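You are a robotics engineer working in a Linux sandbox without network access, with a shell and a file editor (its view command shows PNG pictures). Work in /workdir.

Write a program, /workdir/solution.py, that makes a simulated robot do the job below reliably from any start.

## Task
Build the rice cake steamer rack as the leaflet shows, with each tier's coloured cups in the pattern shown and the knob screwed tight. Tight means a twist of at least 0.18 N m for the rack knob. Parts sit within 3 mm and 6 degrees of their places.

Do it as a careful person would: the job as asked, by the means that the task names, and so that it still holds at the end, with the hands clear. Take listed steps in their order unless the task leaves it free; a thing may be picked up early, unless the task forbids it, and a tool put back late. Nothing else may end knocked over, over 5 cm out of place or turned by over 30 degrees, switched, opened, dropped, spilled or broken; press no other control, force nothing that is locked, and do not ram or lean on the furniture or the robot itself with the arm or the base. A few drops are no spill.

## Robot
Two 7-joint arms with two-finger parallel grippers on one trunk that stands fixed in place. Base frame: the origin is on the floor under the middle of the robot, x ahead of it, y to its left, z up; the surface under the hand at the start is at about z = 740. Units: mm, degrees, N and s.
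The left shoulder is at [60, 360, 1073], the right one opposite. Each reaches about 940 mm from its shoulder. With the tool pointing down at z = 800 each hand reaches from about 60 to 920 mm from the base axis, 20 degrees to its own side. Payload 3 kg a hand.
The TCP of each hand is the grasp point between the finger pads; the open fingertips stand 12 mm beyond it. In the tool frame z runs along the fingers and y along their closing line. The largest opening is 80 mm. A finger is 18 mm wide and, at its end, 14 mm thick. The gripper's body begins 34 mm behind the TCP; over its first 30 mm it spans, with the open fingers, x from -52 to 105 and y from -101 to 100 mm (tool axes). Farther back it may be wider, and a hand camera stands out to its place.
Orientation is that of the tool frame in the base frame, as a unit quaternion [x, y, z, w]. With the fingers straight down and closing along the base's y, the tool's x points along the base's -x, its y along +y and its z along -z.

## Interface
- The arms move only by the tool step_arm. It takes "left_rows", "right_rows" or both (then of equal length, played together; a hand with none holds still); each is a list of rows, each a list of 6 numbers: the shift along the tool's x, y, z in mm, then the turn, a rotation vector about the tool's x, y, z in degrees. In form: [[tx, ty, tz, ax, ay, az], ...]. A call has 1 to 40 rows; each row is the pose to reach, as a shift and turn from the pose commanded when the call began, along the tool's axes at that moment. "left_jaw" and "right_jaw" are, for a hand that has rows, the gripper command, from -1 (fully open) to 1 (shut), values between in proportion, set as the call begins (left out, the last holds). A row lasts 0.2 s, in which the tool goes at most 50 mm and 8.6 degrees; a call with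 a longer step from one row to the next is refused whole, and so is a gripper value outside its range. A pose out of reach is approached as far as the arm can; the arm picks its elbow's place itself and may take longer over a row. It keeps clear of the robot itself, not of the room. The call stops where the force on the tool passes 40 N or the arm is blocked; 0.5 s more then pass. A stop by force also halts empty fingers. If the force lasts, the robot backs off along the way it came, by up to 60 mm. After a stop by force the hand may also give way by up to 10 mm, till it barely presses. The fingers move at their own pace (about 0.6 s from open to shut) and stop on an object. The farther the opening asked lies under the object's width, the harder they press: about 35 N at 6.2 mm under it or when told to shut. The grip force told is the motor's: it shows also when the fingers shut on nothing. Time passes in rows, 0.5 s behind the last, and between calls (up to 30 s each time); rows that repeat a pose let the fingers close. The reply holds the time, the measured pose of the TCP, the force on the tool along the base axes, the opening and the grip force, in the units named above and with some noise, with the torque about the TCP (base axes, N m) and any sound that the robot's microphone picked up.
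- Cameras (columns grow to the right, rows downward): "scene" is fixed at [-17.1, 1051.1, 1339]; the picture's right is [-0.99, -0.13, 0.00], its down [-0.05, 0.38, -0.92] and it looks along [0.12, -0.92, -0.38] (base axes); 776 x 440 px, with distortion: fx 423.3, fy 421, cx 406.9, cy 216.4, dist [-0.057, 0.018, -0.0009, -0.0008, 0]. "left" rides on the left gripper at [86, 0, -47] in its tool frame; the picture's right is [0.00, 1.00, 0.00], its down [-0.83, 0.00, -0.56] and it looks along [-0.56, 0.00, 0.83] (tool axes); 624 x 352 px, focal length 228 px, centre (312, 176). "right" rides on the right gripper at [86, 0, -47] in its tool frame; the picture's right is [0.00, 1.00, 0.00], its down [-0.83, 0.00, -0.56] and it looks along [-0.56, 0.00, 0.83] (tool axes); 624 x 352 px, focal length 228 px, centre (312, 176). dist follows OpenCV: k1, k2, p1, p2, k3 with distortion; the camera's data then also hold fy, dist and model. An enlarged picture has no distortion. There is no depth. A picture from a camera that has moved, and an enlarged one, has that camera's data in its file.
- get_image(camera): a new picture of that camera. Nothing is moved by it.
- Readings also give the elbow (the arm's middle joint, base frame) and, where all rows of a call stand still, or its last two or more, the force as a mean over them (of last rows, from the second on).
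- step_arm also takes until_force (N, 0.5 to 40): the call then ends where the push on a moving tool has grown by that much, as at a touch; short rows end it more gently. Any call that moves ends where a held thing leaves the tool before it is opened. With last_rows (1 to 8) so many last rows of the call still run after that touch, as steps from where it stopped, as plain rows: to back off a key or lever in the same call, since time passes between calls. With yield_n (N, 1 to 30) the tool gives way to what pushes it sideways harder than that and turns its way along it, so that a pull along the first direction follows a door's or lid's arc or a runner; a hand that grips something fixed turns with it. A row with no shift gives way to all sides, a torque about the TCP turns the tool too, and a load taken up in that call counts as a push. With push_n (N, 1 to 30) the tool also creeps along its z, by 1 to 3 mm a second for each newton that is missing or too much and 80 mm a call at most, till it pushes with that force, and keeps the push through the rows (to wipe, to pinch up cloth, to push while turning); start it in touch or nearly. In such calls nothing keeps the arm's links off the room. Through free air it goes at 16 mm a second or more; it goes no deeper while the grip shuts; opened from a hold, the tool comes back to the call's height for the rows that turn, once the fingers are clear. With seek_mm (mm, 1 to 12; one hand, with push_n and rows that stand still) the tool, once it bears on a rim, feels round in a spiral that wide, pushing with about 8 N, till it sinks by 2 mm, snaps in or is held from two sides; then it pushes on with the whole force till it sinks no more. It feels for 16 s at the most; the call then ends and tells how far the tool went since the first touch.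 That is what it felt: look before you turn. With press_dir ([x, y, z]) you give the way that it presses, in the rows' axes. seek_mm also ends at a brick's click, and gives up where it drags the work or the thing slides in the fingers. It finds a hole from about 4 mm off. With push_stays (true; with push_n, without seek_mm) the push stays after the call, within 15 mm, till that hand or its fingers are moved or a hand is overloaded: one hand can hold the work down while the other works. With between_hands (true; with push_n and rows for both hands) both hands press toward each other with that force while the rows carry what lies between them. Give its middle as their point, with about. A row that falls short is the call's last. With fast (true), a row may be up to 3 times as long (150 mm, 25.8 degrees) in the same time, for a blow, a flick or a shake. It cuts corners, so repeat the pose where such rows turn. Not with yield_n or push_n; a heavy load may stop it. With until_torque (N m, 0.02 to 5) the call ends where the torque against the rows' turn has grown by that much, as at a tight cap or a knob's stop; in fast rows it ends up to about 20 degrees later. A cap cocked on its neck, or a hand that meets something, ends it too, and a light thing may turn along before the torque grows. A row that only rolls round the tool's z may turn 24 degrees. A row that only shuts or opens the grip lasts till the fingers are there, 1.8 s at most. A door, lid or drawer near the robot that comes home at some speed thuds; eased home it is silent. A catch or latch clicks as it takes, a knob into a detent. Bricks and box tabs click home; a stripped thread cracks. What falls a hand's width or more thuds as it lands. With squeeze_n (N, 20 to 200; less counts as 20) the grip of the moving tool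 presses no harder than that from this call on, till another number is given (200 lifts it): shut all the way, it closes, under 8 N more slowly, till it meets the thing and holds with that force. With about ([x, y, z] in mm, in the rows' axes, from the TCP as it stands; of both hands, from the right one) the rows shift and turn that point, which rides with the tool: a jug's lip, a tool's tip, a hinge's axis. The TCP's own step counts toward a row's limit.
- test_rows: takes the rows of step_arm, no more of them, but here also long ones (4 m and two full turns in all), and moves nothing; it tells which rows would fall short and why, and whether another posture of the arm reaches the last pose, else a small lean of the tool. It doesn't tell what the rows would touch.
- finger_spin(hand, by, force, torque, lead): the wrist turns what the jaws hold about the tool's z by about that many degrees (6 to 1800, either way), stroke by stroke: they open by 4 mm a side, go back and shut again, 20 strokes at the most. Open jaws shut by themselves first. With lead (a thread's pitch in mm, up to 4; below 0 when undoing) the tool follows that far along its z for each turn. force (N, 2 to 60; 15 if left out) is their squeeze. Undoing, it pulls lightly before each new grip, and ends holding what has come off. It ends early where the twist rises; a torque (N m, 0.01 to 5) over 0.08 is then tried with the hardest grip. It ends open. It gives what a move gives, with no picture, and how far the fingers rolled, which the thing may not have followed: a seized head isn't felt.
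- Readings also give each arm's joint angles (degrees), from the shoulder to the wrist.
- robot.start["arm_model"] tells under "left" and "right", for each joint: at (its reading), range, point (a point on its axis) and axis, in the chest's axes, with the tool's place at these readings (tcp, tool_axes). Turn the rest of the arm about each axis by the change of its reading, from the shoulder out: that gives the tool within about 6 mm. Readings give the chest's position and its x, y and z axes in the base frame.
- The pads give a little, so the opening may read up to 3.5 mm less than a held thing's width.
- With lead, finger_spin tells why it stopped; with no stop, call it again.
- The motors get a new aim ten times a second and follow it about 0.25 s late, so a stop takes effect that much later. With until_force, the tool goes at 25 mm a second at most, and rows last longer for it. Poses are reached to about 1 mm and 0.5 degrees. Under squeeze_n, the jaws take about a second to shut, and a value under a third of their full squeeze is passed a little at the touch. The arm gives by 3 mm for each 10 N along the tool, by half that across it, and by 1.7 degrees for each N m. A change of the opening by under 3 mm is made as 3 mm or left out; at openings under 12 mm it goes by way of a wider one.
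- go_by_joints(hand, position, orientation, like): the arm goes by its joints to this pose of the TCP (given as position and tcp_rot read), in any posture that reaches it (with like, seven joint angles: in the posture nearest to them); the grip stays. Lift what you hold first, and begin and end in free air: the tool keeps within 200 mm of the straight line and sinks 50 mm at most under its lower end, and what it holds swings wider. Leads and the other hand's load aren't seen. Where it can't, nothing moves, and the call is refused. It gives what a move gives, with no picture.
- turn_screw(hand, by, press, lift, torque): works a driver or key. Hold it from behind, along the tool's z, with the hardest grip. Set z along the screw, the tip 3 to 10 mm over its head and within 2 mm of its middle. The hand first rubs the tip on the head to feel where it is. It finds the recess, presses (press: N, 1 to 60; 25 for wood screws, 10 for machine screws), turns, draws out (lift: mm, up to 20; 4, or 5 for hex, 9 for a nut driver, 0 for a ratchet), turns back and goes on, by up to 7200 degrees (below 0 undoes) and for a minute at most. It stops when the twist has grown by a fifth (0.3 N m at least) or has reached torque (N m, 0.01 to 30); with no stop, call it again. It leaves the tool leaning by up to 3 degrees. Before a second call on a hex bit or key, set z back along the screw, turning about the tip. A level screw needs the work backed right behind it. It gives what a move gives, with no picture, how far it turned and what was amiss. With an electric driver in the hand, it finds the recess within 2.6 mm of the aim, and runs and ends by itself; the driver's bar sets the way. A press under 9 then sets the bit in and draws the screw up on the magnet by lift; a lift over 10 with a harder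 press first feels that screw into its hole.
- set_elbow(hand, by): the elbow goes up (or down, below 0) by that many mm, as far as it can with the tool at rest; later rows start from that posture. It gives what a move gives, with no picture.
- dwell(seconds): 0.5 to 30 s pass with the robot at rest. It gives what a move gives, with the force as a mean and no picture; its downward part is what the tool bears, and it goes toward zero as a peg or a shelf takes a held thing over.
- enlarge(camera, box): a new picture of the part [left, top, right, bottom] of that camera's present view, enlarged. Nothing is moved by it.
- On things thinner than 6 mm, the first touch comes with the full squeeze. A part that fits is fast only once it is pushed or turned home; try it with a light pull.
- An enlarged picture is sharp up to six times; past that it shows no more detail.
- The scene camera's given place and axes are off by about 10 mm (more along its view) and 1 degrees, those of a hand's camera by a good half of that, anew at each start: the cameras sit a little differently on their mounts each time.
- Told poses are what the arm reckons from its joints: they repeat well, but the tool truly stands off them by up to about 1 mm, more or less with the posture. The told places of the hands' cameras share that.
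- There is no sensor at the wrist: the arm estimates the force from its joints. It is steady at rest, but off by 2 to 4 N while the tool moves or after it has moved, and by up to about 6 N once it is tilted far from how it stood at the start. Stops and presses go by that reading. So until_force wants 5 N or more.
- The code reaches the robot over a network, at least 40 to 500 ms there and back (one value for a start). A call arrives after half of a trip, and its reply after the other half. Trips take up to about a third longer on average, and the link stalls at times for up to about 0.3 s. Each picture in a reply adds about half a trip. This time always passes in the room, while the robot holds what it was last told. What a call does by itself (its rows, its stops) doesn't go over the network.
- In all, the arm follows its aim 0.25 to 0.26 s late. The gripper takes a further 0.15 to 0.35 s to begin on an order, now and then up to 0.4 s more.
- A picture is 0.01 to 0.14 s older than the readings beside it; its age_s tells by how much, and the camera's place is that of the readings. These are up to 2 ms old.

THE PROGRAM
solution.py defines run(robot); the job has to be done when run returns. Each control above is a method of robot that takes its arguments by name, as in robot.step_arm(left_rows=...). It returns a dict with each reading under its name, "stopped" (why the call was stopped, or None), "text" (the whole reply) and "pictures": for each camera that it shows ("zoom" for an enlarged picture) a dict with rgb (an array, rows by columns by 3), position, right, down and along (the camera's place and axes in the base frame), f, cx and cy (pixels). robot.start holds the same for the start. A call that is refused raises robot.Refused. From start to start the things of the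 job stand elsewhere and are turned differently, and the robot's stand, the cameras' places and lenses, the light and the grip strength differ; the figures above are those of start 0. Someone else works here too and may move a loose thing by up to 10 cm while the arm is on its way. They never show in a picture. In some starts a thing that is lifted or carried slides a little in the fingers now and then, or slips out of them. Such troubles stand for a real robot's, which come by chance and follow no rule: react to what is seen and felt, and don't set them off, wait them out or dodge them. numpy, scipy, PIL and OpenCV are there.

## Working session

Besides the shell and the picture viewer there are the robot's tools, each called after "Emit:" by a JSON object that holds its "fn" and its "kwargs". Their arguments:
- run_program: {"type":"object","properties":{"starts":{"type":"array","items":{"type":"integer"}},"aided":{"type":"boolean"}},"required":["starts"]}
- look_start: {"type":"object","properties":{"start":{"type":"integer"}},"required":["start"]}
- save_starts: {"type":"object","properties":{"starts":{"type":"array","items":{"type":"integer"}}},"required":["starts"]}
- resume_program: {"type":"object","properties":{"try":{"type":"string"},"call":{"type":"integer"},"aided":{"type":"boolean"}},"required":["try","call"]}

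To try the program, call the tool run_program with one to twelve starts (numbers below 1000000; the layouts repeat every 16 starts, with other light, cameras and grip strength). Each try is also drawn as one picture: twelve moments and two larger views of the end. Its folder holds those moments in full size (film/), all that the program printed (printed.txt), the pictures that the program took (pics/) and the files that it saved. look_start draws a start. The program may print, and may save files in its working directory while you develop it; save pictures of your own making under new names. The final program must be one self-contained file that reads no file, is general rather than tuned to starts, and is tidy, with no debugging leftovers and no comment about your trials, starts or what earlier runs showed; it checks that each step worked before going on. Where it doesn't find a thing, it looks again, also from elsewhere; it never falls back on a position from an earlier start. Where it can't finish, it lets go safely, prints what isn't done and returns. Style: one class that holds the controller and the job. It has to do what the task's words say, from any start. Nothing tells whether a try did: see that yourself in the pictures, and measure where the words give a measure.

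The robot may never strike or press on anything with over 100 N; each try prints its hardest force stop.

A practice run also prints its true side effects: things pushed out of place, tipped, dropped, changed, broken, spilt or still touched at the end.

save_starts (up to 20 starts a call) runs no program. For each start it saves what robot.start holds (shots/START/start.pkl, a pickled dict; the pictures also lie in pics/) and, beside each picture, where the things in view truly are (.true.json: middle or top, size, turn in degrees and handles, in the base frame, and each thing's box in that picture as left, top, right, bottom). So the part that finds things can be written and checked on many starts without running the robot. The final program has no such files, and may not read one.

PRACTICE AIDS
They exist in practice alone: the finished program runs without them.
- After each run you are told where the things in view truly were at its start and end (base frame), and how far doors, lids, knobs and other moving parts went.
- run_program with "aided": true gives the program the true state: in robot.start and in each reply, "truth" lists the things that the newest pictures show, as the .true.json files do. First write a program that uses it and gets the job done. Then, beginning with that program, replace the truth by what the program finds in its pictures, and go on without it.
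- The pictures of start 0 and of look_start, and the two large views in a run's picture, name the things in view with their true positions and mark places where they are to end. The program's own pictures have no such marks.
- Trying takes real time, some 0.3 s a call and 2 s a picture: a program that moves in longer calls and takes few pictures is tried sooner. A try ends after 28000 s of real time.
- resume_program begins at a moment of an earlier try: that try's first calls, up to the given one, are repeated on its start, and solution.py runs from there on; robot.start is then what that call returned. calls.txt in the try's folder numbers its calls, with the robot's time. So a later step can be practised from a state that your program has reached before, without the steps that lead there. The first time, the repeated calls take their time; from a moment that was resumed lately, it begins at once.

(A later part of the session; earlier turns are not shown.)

```bash
cd /workdir; wc -l src/*; cat src/a_geometry.py
```

```text
  256 src/a_geometry.py
  471 src/b_vision.py
  672 src/c_builder.py
   86 src/w_dev.py
 1485 total
"""Builds the rice cake steamer rack: lower cups, spacer, tier, upper cups, knob.

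Lengths are in mm and angles in degrees. A pose is a place p and a rotation matrix R;
a part's p is its middle and its z is its axis. A hold is a part's pose in the tool frame.
"""
from types import SimpleNamespace as Record

import cv2
import numpy as np
from scipy import ndimage
from scipy.optimize import least_squares
from scipy.spatial import cKDTree
from scipy.spatial.transform import Rotation

UP = np.array([0.0, 0.0, 1.0])
LEVEL = np.eye(3)
DOWN = np.diag([-1.0, 1.0, -1.0])

# The room.
TABLE = 740.0
BOARD = 8.0                                 # a thing may stand on a board this thick
WORK_AREA = (200, 960, -620, 700)           # x from, x to, y from, y to
LEAFLET_WIDTH, LEAFLET_HEIGHT = 420.0, 265.0

# The rack. Heights are above the top of the base plate.
BASE_HEIGHT, TIER_RISE, ROD_TOP = 15.0, 56.0, 105.0
RING_CIRCLE = 64.0
TIER_MIDDLE = 16.0                          # above the top of the tier's own plate
THREAD = 7.0                                # the knob sinks this far while it is screwed on
TIGHT = 0.18                                # N m
LOWER_PATTERN = ('pink', 'green') * 3       # by ring, counterclockwise from the one on the right
UPPER_PATTERN = ('yellow', 'yellow', 'purple') * 2
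HUES = {'pink': (15, 0.56), 'purple': (61, 0.68), 'green': (229, 0.75), 'yellow': (285, 0.9)}
HOLES = np.array([[r * np.cos(a), r * np.sin(a), 0.0]
                  for r, aside in ((26, 0), (38, 0), (74.1, 0), (85.5, 4.7), (85.5, -4.7))
                  for a in np.radians(np.arange(30, 360, 60) + aside)])

# Shapes are stacks of cones ((height, radius), (height, radius)) from the foot up.
# grip is the TCP's height above the middle; width, open and release are gaps between the fingers.
KINDS = {
    'cup': Record(length=28.0, cones=(((0, 16.6), (26.4, 22.9)), ((26.4, 24.75), (28, 24.75))),
                  grip=14, width=45.5, open=64, release=54, squeeze=20),
    'spacer': Record(length=52.0, cones=(((0, 10.85), (52, 10.85)),),
                     grip=18, width=21, open=44, release=36, squeeze=200),
    'tier': Record(length=38.0, cones=(((0, 95.0), (11, 95.0)), ((11, 11.5), (38, 11.5))),
                   grip=11, width=23, open=46, release=36, squeeze=200),
    'knob': Record(length=30.0, cones=(((0, 10.7), (18.4, 10.7)), ((18.4, 16.9), (29, 16.9))),
                   grip=11, width=34, open=56, release=48, squeeze=200),
    'base': Record(length=120.0, cones=(((0, 95.0), (23, 95.0)), ((23, 4.0), (120, 4.0))))}
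CUP_SQUASH = np.diag([0.995, 0.955, 0.975])  # how a gripped cup shrinks along the tool's axes

# The robot.
SIDES = {'left': 1, 'right': -1}
SHOULDERS = {hand: np.array([60.0, 360.0 * side, 1073.0]) for hand, side in SIDES.items()}
UPPER_ARM, FOREARM, FOREARM_KINK = 327.0, 393.0, 12.0
WRIST, WRIST_OFFSET = 207.0, 88.0
COLUMN_RADIUS = 120.0                       # the hands keep this far from the column under each shoulder
PARKED_JOINTS = [-30, -25, 0, 145, 0, 60, -30]
UNCALIBRATED = Record(mount=np.zeros(6), cast=np.ones(3, np.float32))
CAMERA, CAMERA_ELEVATION = np.array([86.0, 0.0, -47.0]), 55.9
FINGER_BOXES = np.array([[(-9, 0, -6), (9, 15, 12)], [(-11.5, 7, -35), (11.5, 28, -5)]])
BODY_BOXES = np.array([[(-36, 0, -110), (36, 109, -29)], [(-57, 0, -93), (-23, 23, -40)],
                       [(67, 0, -89), (113, 19, -39)], [(23, 0, -105), (85, 19, -61)],
                       [(-55, 0, -265), (55, 55, -100)]])

# The way of working.
SURVEY_EYES = ((380, 410), (630, 390), (600, 120), (390, 120))      # y is mirrored for the right hand
CALIBRATION_LOOKS = ((0, 68, 320), (70, 66, 260), (0, 42, 270), (-70, 66, 260))    # bearing, elevation, distance
INSPECTION_LOOKS = ((35, 72, 260), (-35, 60, 250))
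PITCHES = (0, -8, 8, -16, 16, -25, 25, -35, 35, -45, 45, -55, 55, 70)
SPINS = np.arange(0.0, 360.0, 10.0)
SPACER_SLIDE = 32.0                         # the rod's top meets the palm if the spacer is taken any lower
STROKE, NUDGE = 240.0, 3.0
SETBACKS, SETBACKS_IN_A_ROW = 30, 8


# ---------------------------------------------------------------- geometry

def unit(v):
    return v / np.maximum(np.linalg.norm(v, axis=-1, keepdims=True), 1e-9)


def apart(a, b):
    """Distance in plan."""
    return np.linalg.norm(a[..., :2] - b[..., :2], axis=-1)


def turned(vector):
    return Rotation.from_rotvec(vector, degrees=True).as_matrix()


def rotation_vector(R):
    return Rotation.from_matrix(R).as_rotvec(degrees=True)


def angle_between(Ra, Rb):
    return np.degrees(np.arccos(np.clip(((Ra * Rb).sum((-1, -2)) - 1) / 2, -1, 1)))


def rz(angle):
    return turned(np.multiply.outer(angle, UP))


def ry(angle):
    return turned([0, angle, 0])


def heading(v):
    return np.degrees(np.arctan2(v[..., 1], v[..., 0]))


def yaw_of(R):
    return np.degrees(np.arctan2(R[..., 1, 0] - R[..., 0, 1], R[..., 0, 0] + R[..., 1, 1]))


def tilt_of(R):
    return np.degrees(np.arccos(np.clip(R[..., 2, 2], -1, 1)))


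def wrap(angle, period=360):
    return (angle + period / 2) % period - period / 2


def circle(radius, count):
    angles = np.arange(count) * 2 * np.pi / count
    return radius * np.c_[np.cos(angles), np.sin(angles), np.zeros(count)]


def changed(record, **fields):
    return Record(**{**vars(record), **fields})


def surface_of(shape):
    """Points on the sides and tops of a shape, about its middle."""
    rounds = []
    for low, high in shape.cones:
        rounds += list(np.linspace(low, high, int((high[0] - low[0]) / 12) + 2))
        rounds += [(high[0], r) for r in np.arange(high[1] - 12, 0, -12)]
    return np.vstack([circle(r, int(r * (1.2 if r < 30 else 0.6)) + 2) + (z - shape.length / 2) * UP for z, r in rounds])


SURFACES = {kind: surface_of(shape) for kind, shape in KINDS.items()}
COLUMNS = np.vstack([circle(COLUMN_RADIUS, 36) + [x, y, z] for x, y, top in SHOULDERS.values() for z in np.arange(TABLE, top, 25)])


def points_of(part):
    return part.p + SURFACES[part.kind] @ part.R.T


def foot_of(part):
    return part.p - part.R[:, 2] * KINDS[part.kind].length / 2


# ---------------------------------------------------------------- the arm

def middle_yaw(hand, azimuth):
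    """Yaw of the tool at the middle of the wrist's range."""
    return azimuth - 45 * SIDES[hand]


def posture(hand, p, R):
    """Wrist radius and azimuth about the shoulder, TCP height, lean (x, y), and twist from the middle yaw."""
    wrist = p - WRIST * R[..., 2] - SHOULDERS[hand]
    yaw, azimuth = yaw_of(R @ DOWN), heading(wrist)
    lean = rotation_vector(rz(-yaw) @ R @ DOWN)
    return np.stack([np.hypot(wrist[..., 0], wrist[..., 1]), azimuth, p[..., 2], lean[..., 0], lean[..., 1],
                     wrap(yaw - middle_yaw(hand, azimuth))], axis=-1)


def poses_of(hand, postures):
    radius, azimuth, height, lean_x, lean_y, twist = postures.T
    R = rz(twist + middle_yaw(hand, azimuth)) @ turned(np.c_[lean_x, lean_y, 0 * twist]) @ DOWN
    p = SHOULDERS[hand] + radius[:, None] * rz(azimuth)[..., 0] + WRIST * R[..., 2]
    return np.c_[p[:, :2], height], R


def forearm_end(hand, p, R):
    """Where the forearm ends, from the shoulder."""
    z = R[..., 2]
    wrist = p - WRIST * z - SHOULDERS[hand]
    back = -wrist * [1, 1, 0]
    return wrist + WRIST_OFFSET * unit(back - z * (back * z).sum(-1, keepdims=True))


def reach(hand, p, R):
    return np.linalg.norm(forearm_end(hand, p, R), axis=-1)


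def wrist_bend(hand, p, R):
    """How far the tool is bent down from the line of the forearm, with the elbow up."""
    end, far, z = forearm_end(hand, p, R), reach(hand, p, R), R[..., 2]
    droop = np.arccos(np.clip((far ** 2 + FOREARM ** 2 - UPPER_ARM ** 2) / (2 * far * FOREARM), -1, 1)) - np.arcsin(end[..., 2] / far)
    outward_lean = np.arctan2((z * unit(end * [1, 1, 0])).sum(-1), -z[..., 2])
    return 90 - FOREARM_KINK - np.degrees(droop + outward_lean)


def swing(hand, a, b):
    """Poses between two postures."""
    return poses_of(hand, np.linspace(a, b, 400))


def line(hand, start, end):
    """Poses between two poses, with the TCP on a straight line."""
    return np.linspace(start[0], end[0], 400), swing(hand, posture(hand, *start), posture(hand, *end))[1]


def paced(p, R, step):
    """Evenly spaced poses along a path, a row apart, with the last one twice so that the arm gets there."""
    effort = np.cumsum(np.maximum(np.linalg.norm(np.diff(p, axis=0), axis=1) / step, angle_between(R[1:], R[:-1]) / 7.2))
    marks = np.linspace(0, effort[-1], int(effort[-1]) + 2)[1:-1]
    return [(p[k], R[k]) for k in [*np.searchsorted(effort, marks), -1, -1]]


def hand_boxes(gap, held=None):
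    """Boxes round the half of the hand at positive y, and round what it holds."""
    boxes = [*(FINGER_BOXES + [0, gap / 2, 0]), *BODY_BOXES]
    if held is not None:
        points = points_of(held)
        boxes.append([points.min(0) * [1, 0, 1], points.max(0)])
    return np.array(boxes)


def depth_below(R, boxes):
    """How far the boxes reach below the TCP."""
    middle, half, up = boxes.mean(1), np.ptp(boxes, axis=1) / 2, R[..., 2, :]
    return (np.abs(up) @ (half + middle * [0, 1, 0]).T - up @ (middle * [1, 0, 1]).T).max(-1)


def clearance(p, R, boxes, points):
    """For each pose, the distance from the boxes to the nearest point, up to 20 mm."""
    local = (points - p[:, None]) @ R
    local[..., 1] = np.abs(local[..., 1])
    near = ((local > boxes.min((0, 1)) - 20) & (local < boxes.max((0, 1)) + 20)).all(2)
    local = local[near][:, None]
    outside = np.maximum(np.maximum(boxes[:, 0] - local, local - boxes[:, 1]), 0)
    least = np.full(len(p), 20.0)
    np.minimum.at(least, np.nonzero(near)[0], np.linalg.norm(outside, axis=2).min(1))
    return least


def holds_of(kind):
    """Ways to hold a part across its axis: with the fingers pitched against that axis, or a little off its middle."""
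    holds = []
    for pitch in PITCHES[:7] if kind == 'tier' else PITCHES:
        R = (ry(pitch) @ DOWN).T
        by_the_tips = kind == 'spacer' and abs(pitch) > 40
        holds.append(Record(p=-12 * R[:, 2] + [0, 0, 7] if by_the_tips else -KINDS[kind].grip * R[:, 2], R=R, cost=0))
    return holds + [changed(holds[0], p=holds[0].p + [x, 0, 0], cost=1) for x in (-3.5, 3.5) if kind == 'cup']


def look_pose(target, yaw, elevation, distance):
    """Pose of the tool whose camera looks at the target."""
    R = rz(yaw) @ ry(elevation - CAMERA_ELEVATION) @ DOWN
    return target - distance * (rz(yaw) @ ry(elevation))[:, 0] - R @ CAMERA, R
```

```bash
cd /workdir; sed -n 1,420p src/c_builder.py
```

```text
# ---------------------------------------------------------------- the job

class RackBuilder:
    """Finds the parts and builds the rack, one hand at a time. A setback raises RuntimeError and leads to a new survey."""

    def __init__(self, robot):
        self.robot, self.readings = robot, robot.start
        self.hand, self.held, self.origin = 'left', None, None
        self.told_mount, self.cameras = {}, {}
        for hand in SIDES:
            (p, R), (eye, axes) = self.pose(hand), camera_pose(robot.start['pictures'][hand])
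            self.told_mount[hand] = (eye - p) @ R, R.T @ axes
        self.rack = self.leaflet = self.spots = None
        self.loose, self.doubted, self.unreached = [], [], []
        self.surveys, self.tight = 0, False

        def seat(kind, height, colour=None, ring=0):
            offset = height * UP + (RING_CIRCLE * rz(60 * ring)[:, 0] if colour else 0)
            return Record(kind=kind, colour=colour, offset=offset, ring=ring, filled=False)

        self.lower = [seat('cup', 15, colour, ring) for ring, colour in enumerate(LOWER_PATTERN)]
        self.upper = [seat('cup', TIER_RISE + 14, colour, ring) for ring, colour in enumerate(UPPER_PATTERN)]
        self.spacer, self.tier, self.knob = seat('spacer', 27), seat('tier', TIER_RISE + TIER_MIDDLE), seat('knob', 113)
        self.steps = {'lower cups': self.lower, 'spacer': [self.spacer], 'tier': [self.tier],
                      'upper cups': self.upper, 'knob': [self.knob]}
        self.seats = sum(self.steps.values(), [])

    def run(self):
        finished, progress = False, []
        while not finished and len(progress) < SETBACKS and progress.count(max(progress, default=0)) < SETBACKS_IN_A_ROW:
            finished = self.attempt(self.let_go, self.survey, self.build)
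            progress.append(sum(seat.filled for seat in self.seats))
        for _ in range(3):
            if self.attempt(self.let_go, lambda: self.use(None)):
                break
        undone = [name for name, seats in self.steps.items() if not all(seat.filled for seat in seats)]
        undone += ['tightening the knob'] * (not self.tight)
        print('The rack is built.' if finished else f"Not done: {', '.join(undone) or 'the last check'}.")

    def attempt(self, *actions):
        try:
            for action in actions:
                action()
        except (RuntimeError, self.robot.Refused) as setback:
            print('Setback:', setback)
            return False
        return True

    def build(self):
        for seats in self.steps.values():
            empty = [seat for seat in seats if not seat.filled]
            # The far rings come first: with no neighbours yet, the hand may come at them from any side.
            for seat in sorted(empty, key=lambda seat: -apart(self.part_in(seat).p, SHOULDERS['left'])):
                self.fill(seat)
            if empty:
                self.inspect()
            if self.tier.filled and not self.knob.filled:
                self.align_tier()
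        if not self.tight:
            self.screw_knob()
            self.inspect()
        if not self.tight:
            raise RuntimeError('the knob is not screwed all the way down')

    # ------------------------------------------------------------ moving

    def pose(self, hand=None):
        hand = hand or self.hand
        return np.array(self.readings[f'{hand}_position'], float), Rotation.from_quat(self.readings[f'{hand}_tcp_rot']).as_matrix()

    def reading(self, name):
        return self.readings[f'{self.hand}_{name}']

    def step(self, rows, gap=None, **options):
        """Plays rows with the hand at work; gives the reason if it was stopped."""
        if gap is not None:
            options[f'{self.hand}_jaw'] = float(np.clip(1 - gap / 40, -1, 1))
        self.readings = self.robot.step_arm(**{f'{self.hand}_rows': np.array(rows, float).tolist()}, **options)
        if self.held and self.reading('finger_gap') < KINDS[self.held.kind].width / 2:
            kind, self.held = self.held.kind, None
            raise RuntimeError(f'the {kind} slipped out of the fingers')
        return self.readings['stopped']

    def follow(self, poses, **options):
        """Goes through the poses; tells whether a guarded move met something."""
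        for first in range(0, len(poses), 40):
            (p, R), part = self.pose(), poses[first:first + 40]
            stopped = self.step([[*(q - p) @ R, *rotation_vector(R.T @ Q)] for q, Q in part], **options)
            if stopped and 'until_force' in options:
                return True
            if stopped:
                raise RuntimeError(f'the {self.hand} arm was {stopped}')
            if np.linalg.norm(self.pose()[0] - part[-1][0]) > 12 or angle_between(self.pose()[1], part[-1][1]) > 6:
                self.unreached.append((self.hand, *poses[-1]))
                raise RuntimeError(f'the {self.hand} arm fell short')
        return False

    def move(self, p, R, step=12):
        self.follow(paced(*line(self.hand, self.pose(), (p, R)), step))

    def settle(self, p, R, within=0.3):
        for _ in range(5):
            if np.linalg.norm(self.pose()[0] - p) < within and angle_between(self.pose()[1], R) < 0.5:
                break
            self.move(p, R)

    def touch(self, p, R, step=5, force=6):
        """Goes gently towards a pose; tells whether it met something."""
        return self.follow(paced(*line(self.hand, self.pose(), (p, R)), step), until_force=force)

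    def roll(self, angle, step, **options):
        angles = np.linspace(0, angle, int(abs(angle) / step) + 2)[1:]
        return self.step([[0, 0, 0, 0, 0, a] for a in [*angles, angle]], **options)

    def lifted(self, p, R):
        """The poses raised, where need be, till the hand and its load pass over the rack."""
        ceiling = TABLE + BOARD + BASE_HEIGHT + ROD_TOP + 14 + 23 * self.knob.filled
        height = np.maximum(p[..., 2], ceiling + depth_below(R, hand_boxes(64, self.held)))
        return p + np.multiply.outer(height - p[..., 2], UP), R

    def rise(self):
        p, R = self.lifted(*self.pose())
        if p[2] > self.pose()[0][2] + 4:
            self.move(p, R, 20)

    def travel(self, p, R, gap=None):
        """Goes to a pose, or above it, high over the rack and clear of the leaflet."""
        self.rise()
        a, b = posture(self.hand, *self.pose()), posture(self.hand, *self.lifted(p, R))
        boxes, routes = hand_boxes(80, self.held), []
        for radius, height in ((np.inf, 0), (560, 0), (420, 0), (520, TABLE + 330)):
            corners = [a, *(np.r_[min(q[0], radius), q[1], max(q[2], height), q[3:]] for q in (a, b)), b]
            legs = [self.lifted(*swing(self.hand, u, v)) for u, v in zip(corners, corners[1:]) if (u != v).any()]
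            poses = [pose for leg in legs for pose in paced(*leg, 42)]
            room = clearance(*map(np.array, zip(*poses)), boxes, self.leaflet.face) if self.leaflet and poses else [0]
            routes.append((min(room), poses))
            if min(room) >= min(room[0], room[-1]) - 1:
                routes = routes[-1:]
                break
        self.follow(max(routes, key=lambda route: route[0])[1], gap=gap)

    def use(self, hand):
        """Parks the other hand, or both. An upper arm that has wound round over many moves is unwound there."""
        for other, side in SIDES.items():
            parking = np.array([400, 560 * side, TABLE + 320])
            wound = abs(self.readings[f'{other}_joint angles'][2]) > 40
            if wound or other != hand and np.linalg.norm(self.pose(other)[0] - parking) > 30:
                self.hand = other
                self.travel(parking, DOWN)
            if wound:
                self.readings = self.robot.go_by_joints(hand=other, position=parking.tolist(), orientation=[0, 1, 0, 0],
                                                        like=PARKED_JOINTS)
        self.hand = hand or self.hand

    def hands(self):
        return sorted(SIDES, key=lambda hand: hand != self.hand)

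    def shut(self, kind):
        self.step([[0] * 6], gap=0, squeeze_n=KINDS[kind].squeeze)
        if abs(self.reading('finger_gap') - KINDS[kind].width) > 4:
            raise RuntimeError(f'the fingers did not close on the {kind}')

    def open(self, gap):
        self.held = None
        self.step([[0] * 6], gap=gap)

    # ------------------------------------------------------------ looking

    def look(self, zoom=1, at=None):
        """A picture from the hand at work, enlarged about its middle or about a place."""
        if zoom == 1:
            picture = self.robot.get_image(camera=self.hand)['pictures'][self.hand]
        else:
            whole = self.robot.start['pictures'][self.hand]
            size, middle = np.array(whole['rgb'].shape[1::-1]), np.array([whole['cx'], whole['cy']])
            if at is not None:
                (p, R), (eye, axes) = self.pose(), self.told_mount[self.hand]
                q = ((at - p) @ R - eye) @ axes
                middle = middle + whole['f'] * q[:2] / q[2]
            half = size / 2 / zoom
            middle = np.clip(middle, half, size - half)
            picture = self.robot.enlarge(camera=self.hand, box=np.r_[middle - half, middle + half].tolist())['pictures']['zoom']
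        told = camera_pose(picture)
        R = told[1] @ self.told_mount[self.hand][1].T
        view = Record(hand=self.hand, told=told, tool=(told[0] - R @ self.told_mount[self.hand][0], R),
                      gap=self.reading('finger_gap'), raw=np.asarray(picture['rgb'], np.float32),
                      f=picture['f'], centre=np.array([picture['cx'], picture['cy']]) - 0.5)
        return correct(view, self.cameras.get(self.hand, UNCALIBRATED))

    def look_from(self, p, R, zoom=1):
        """A picture from this pose, or from the nearest that the arm reaches with ease."""
        far = reach(self.hand, *self.lifted(p, R))
        outward = unit((p - SHOULDERS[self.hand]) * [1, 1, 0])
        self.travel(p + 1.2 * (np.clip(far, 240, 690) - far) * outward, R)
        return self.look(zoom)

    def look_at_rack(self, bearing, elevation, distance, zoom=1):
        top = self.top_plate()
        return self.look_from(*look_pose(top, heading(top - SHOULDERS[self.hand]) + bearing, elevation, distance), zoom)

    def survey(self):
        """Looks over the whole table with both hands, each time from somewhat different places."""
        aside = 40 * min(self.surveys, 1) * rz(130.0 * self.surveys)[:, 0]
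        self.surveys += 1
        R, views = ry(19) @ DOWN, []
        for hand in self.hands():
            self.use(hand)
            for x, y in SURVEY_EYES:
                views.append(self.look_from([x, y * SIDES[hand], TABLE + 390] + aside - R @ CAMERA, R))
        self.leaflet = self.leaflet or find_leaflet(views)
        if len(self.cameras) < len(SIDES):
            self.calibrate_cameras(views)
            views = [correct(view, self.cameras[view.hand]) for view in views]
        self.leaflet = find_leaflet(views) or self.leaflet
        if not self.leaflet and self.surveys < 3:
            raise RuntimeError('the leaflet is not in sight')
        close_views = self.check_seats() if self.surveys > 1 else []
        self.spots = flat_spots(views)
        self.find_loose(views, close_views)

    def calibrate_cameras(self, views):
        bases = [plate for plate in survey_plates(views) if plate.bore < 0.35]
        if not bases:
            raise RuntimeError('the base is not in sight')
        self.rack = Record(p=np.r_[bases[0].p[:2], TABLE + BASE_HEIGHT], yaw=yaw_of(bases[0].R))
        for hand in [hand for hand in self.hands() if hand not in self.cameras]:
            self.use(hand)
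            sightings = []
            for look in CALIBRATION_LOOKS:
                view = self.look_at_rack(*look, zoom=1.8)
                sightings += find_plates(view, self.rack.p, rz(self.rack.yaw), 40, (10, 1), 12)[:1]
            if len(sightings) < len(CALIBRATION_LOOKS) - (self.surveys > 1):
                raise RuntimeError('the base is no longer where it was')
            camera, self.rack, disagreement = calibrate(sightings)
            if disagreement > 2:
                raise RuntimeError('the pictures of the base disagree')
            self.cameras[hand] = camera
        self.rack.yaw = self.rack.base_yaw = -90 + wrap(self.rack.yaw + 90, 60)

    def open_table(self, points, margin=0):
        """Which points are beside the rack and not under or behind the leaflet."""
        free = apart(points, self.rack.p) > 105 + margin
        if self.leaflet:
            local = (points - self.leaflet.p) @ self.leaflet.R
            free &= (local[..., 0] < -5 - margin) | (np.abs(local[..., 1]) > self.leaflet.half + margin)
        return free

    def vacant(self, points, margin=0):
        """Which points are on the open table and clear of the loose parts."""
        free = self.open_table(points, margin)
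        for part in self.loose:
            free &= apart(points, part.p) > margin + (95 if part.kind == 'tier' else 30)
        return free

    def find_loose(self, views, close_views):
        """Finds the parts that the empty seats still need, on the table or astray on the rack."""
        def keep(parts, count, doubt=0.0):
            for part in parts:
                part.merit -= 0.15 * sum(apart(part.p, p) < 30 for p in self.doubted)
            parts = distinct(sorted(parts, key=lambda part: -part.merit))
            self.loose += [part for k, part in enumerate(parts[:count + 2]) if k < count or part.merit > parts[0].merit - doubt]

        self.loose = []
        if not self.tier.filled:
            keep([Record(kind='tier', colour=None, p=plate.p + TIER_MIDDLE * plate.R[:, 2], R=plate.R, merit=plate.bore)
                  for plate in survey_plates(views) if self.open_table(plate.p)], 1)
        table = plan_grid(WORK_AREA, 4.0, TABLE + 18)
        rack = plan_grid(around(self.rack.p, 130), 4.0, self.top_plate()[2] + 19)
        astray = apart(rack, self.rack.p) < 105
        for seat in self.upper + [self.knob] if self.tier.filled else self.lower:
            astray &= ~(seat.filled & (apart(rack, self.part_in(seat).p) < 25))
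        for kind, colour in [('cup', colour) for colour in HUES] + [('knob', None)]:
            count = sum((seat.kind, seat.colour, seat.filled) == (kind, colour, False) for seat in self.seats)
            if count:
                found = find_round(views, kind, colour, table, self.open_table(table) if colour else self.vacant(table), count)
                if close_views and len(found) < count:
                    found += [part for part in find_round(close_views, kind, colour, rack, astray, count)
                              if not any(seat.filled and np.linalg.norm(self.part_in(seat).p - part.p) < 8 for seat in self.seats)]
                keep(found, count)
        if not self.spacer.filled:
            spacers = find_spacers(views, self.vacant)
            for part in spacers:            # the fringe of the table is seen less sharply and has other things on it
                part.merit -= max(apart(part.p, self.rack.p) - 350, 0) / 1500
            keep(spacers, 1, doubt=0.12)

    def notice_newcomers(self, view, part):
        """Adds cups that have come to stand near a part since the survey; tells whether there are any."""
        grid = plan_grid(around(part.p, 130), 4.0, TABLE + 18)
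        allowed = self.vacant(grid, 10) & self.open_table(grid, 25)
        found = [cup for colour in HUES for cup in find_round([view], 'cup', colour, grid, allowed, 1)
                 if cup.quality > 0.65 and self.vacant(cup.p, 10)]
        self.loose += found
        return bool(found)

    def forget(self, part):
        self.loose = [other for other in self.loose if other.kind != part.kind or np.linalg.norm(other.p - part.p) > 15]

    def give_up_on(self, part):
        self.forget(part)
        self.doubted.append(part.p)

    # ------------------------------------------------------------ the rack

    def top_plate(self):
        return self.rack.p + TIER_RISE * self.tier.filled * UP

    def part_in(self, seat):
        """The part as it is to sit."""
        return Record(kind=seat.kind, colour=seat.colour, p=self.rack.p + rz(self.rack.yaw) @ seat.offset,
                      R=rz(self.rack.yaw + 60 * seat.ring))

    def plate_at(self, view, p, radius):
        plates = find_plates(view, p, rz(self.rack.yaw), radius, (1.0, 0.25))
        return next((plate for plate in plates if abs(plate.p[2] - p[2]) < 4), None)

    def track_rack(self, view, radius):
        """Measures the rack anew by its top plate; tells whether the picture shows that within the radius."""
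        plate = self.plate_at(view, self.top_plate(), radius)
        if plate:
            turn = wrap(yaw_of(plate.R) - self.rack.yaw, 60)
            if not self.tier.filled or apart(plate.p, self.rack.p) > 8:
                self.rack.base_yaw += turn
            self.rack.p, self.rack.yaw = np.r_[plate.p[:2], self.rack.p[2]], self.rack.yaw + turn
        return bool(plate)

    def find_rack(self):
        """Looks for the rack from two sides, and from farther off if need be; gives the pictures that show it as it stands."""
        views, aside = [], (15, 0, -15)[self.surveys % 3]
        for bearing, elevation, distance in INSPECTION_LOOKS + CALIBRATION_LOOKS + INSPECTION_LOOKS:
            view, before = self.look_at_rack(bearing + aside, elevation, distance), self.rack.p
            if self.spacer.filled and not self.tier.filled and not self.held:       # it may have slid home by itself
                self.tier.filled = bool(self.plate_at(view, before + TIER_RISE * UP, 14))
            if self.track_rack(view, 140):
                views = views * bool(apart(before, self.rack.p) < 4) + [view]
            if len(views) == 2:
                return views
        raise RuntimeError('the rack is not in sight')

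    def sits(self, views, seat, sunk=0.0):
        """Whether the pictures show the right part upright in the seat."""
        ideal = self.part_in(seat)
        p = ideal.p - sunk * UP
        fit = refit(views, changed(ideal, p=p), (4, 3, 5))
        return bool(fit.quality > 0.45 and apart(fit.p, p) < 3.2 and abs(fit.p[2] - p[2]) < 3.5 and tilt_of(fit.R) < 6.5)

    def check_seats(self):
        """Finds the rack and notes which of the seats in sight are rightly filled; gives the pictures."""
        views = self.find_rack()
        for seat in self.upper if self.tier.filled else self.lower + [self.spacer]:
            seat.filled = self.sits(views, seat)
        if self.tier.filled:
            screwed_down = self.sits(views, self.knob, THREAD)
            self.knob.filled = screwed_down or self.sits(views, self.knob)
            self.tight = self.tight and screwed_down
        return views

    def inspect(self):
        filled = [seat for seat in self.seats if seat.filled]
        self.check_seats()
        for seat in filled:
            if not seat.filled:
                raise RuntimeError(f'a {seat.kind} is not in its place')

    # ------------------------------------------------------------ planning

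    def obstacles(self, leaving_out=()):
        parts = [part for part in self.loose if all(np.linalg.norm(part.p - other.p) > 15 for other in leaving_out)]
        parts += [self.part_in(seat) for seat in self.seats if seat.filled]
        parts.append(Record(kind='base', p=self.rack.p + (KINDS['base'].length / 2 - BASE_HEIGHT) * UP, R=LEVEL))
        return np.vstack([COLUMNS, *map(points_of, parts)] + ([self.leaflet.face] if self.leaflet else []))

    def best_pose(self, hand, hold, target, gap, obstacles, extra=0.0):
        """The easiest pose in which a hand has this hold of a part at the target; the part may be spun about its axis."""
        R = target.R @ rz(SPINS) @ hold.R.T
        p, boxes = target.p - R @ hold.p, hand_boxes(gap)
        reaches = np.array([reach(hand, p + height * UP, R) for height in (0, 60, max(TABLE + 180 - target.p[2], 0))])
        near, far, twist, lean = reaches.min(0), reaches.max(0), np.abs(posture(hand, p, R)[:, 5]), tilt_of(R @ DOWN)
        lowest, bend = p[:, 2] - depth_below(R, boxes), wrist_bend(hand, p, R)
        cost = (extra + (np.maximum(270 - near, 0) / 25) ** 2 + (np.maximum(far - 670, 0) / 20) ** 2 + (twist / 110) ** 4
                + (lean / 22) ** 2 + (np.maximum(5 - bend, 0) / 12) ** 2 + (np.maximum(TABLE + BOARD + 5 - lowest, 0) / 4) ** 2)
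        floor = min(TABLE + BOARD + 1, points_of(target)[:, 2].min() - 1)
        ok = (near > 215) & (far < 715) & (twist < 140) & (lean < 75) & (bend > -24) & (lowest > floor)
        room, away = np.zeros(len(p)), apart(obstacles, target.p)
        room[ok] = clearance(p[ok], R[ok], boxes, obstacles[(away > 6) & (away < 320)])     # the rod goes inside a part
        cost = np.where(room > 0.4, cost + (np.maximum(14 - room, 0) / 5) ** 2, np.inf)
        for other, q, Q in self.unreached:
            cost += ((other == hand) & (apart(p, q) < 70)) * (5 + 20 * (angle_between(R, Q) < 30))
        if hand == self.hand and apart(self.pose()[0], target.p) < 40:
            cost += angle_between(R, self.pose()[1]) / 10
        best = cost.argmin()
        return Record(p=p[best], R=R[best], cost=cost[best])

    def plan(self, parts, targets):
        """The hand, hold and part for the easiest way to bring one of the parts to one of the targets, if there is any."""
        shape = KINDS[parts[0].kind]
        if parts[0].kind == 'spacer':
            parts = parts + [changed(part, R=part.R @ ry(180)) for part in parts]
        at_target, at_part = self.obstacles(parts), [self.obstacles([part]) for part in parts]
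        best = Record(cost=np.inf)
        for hand in self.hands():
            for hold in holds_of(parts[0].kind):
                change = 2.5 * (hand != self.hand) + hold.cost
                put = min((self.best_pose(hand, hold, target, shape.release, at_target).cost for target in targets), default=np.inf)
                for part, obstacles in zip(parts, at_part) if change + put < best.cost else ():
                    for gap in (shape.open, shape.open - 7):
                        take = self.best_pose(hand, hold, part, gap, obstacles, extra=4.0 * (gap < shape.open))
                        if change + put + take.cost < best.cost:
                            best = Record(hand=hand, hold=hold, part=part, gap=gap, cost=change + put + take.cost)
        return best if best.cost < np.inf else None

    def plan_aside(self, parts):
        return self.plan(parts, self.free_targets(parts[0].kind)) if parts and parts[0].kind != 'tier' else None

    def target_for(self, seat):
        """Where the part for a seat is let go."""
        part = self.part_in(seat)
        return changed(part, p=part.p + SPACER_SLIDE * (seat is self.spacer) * UP)

    def free_targets(self, kind):
        """Flat, free places near the rack to stand a part on."""
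```

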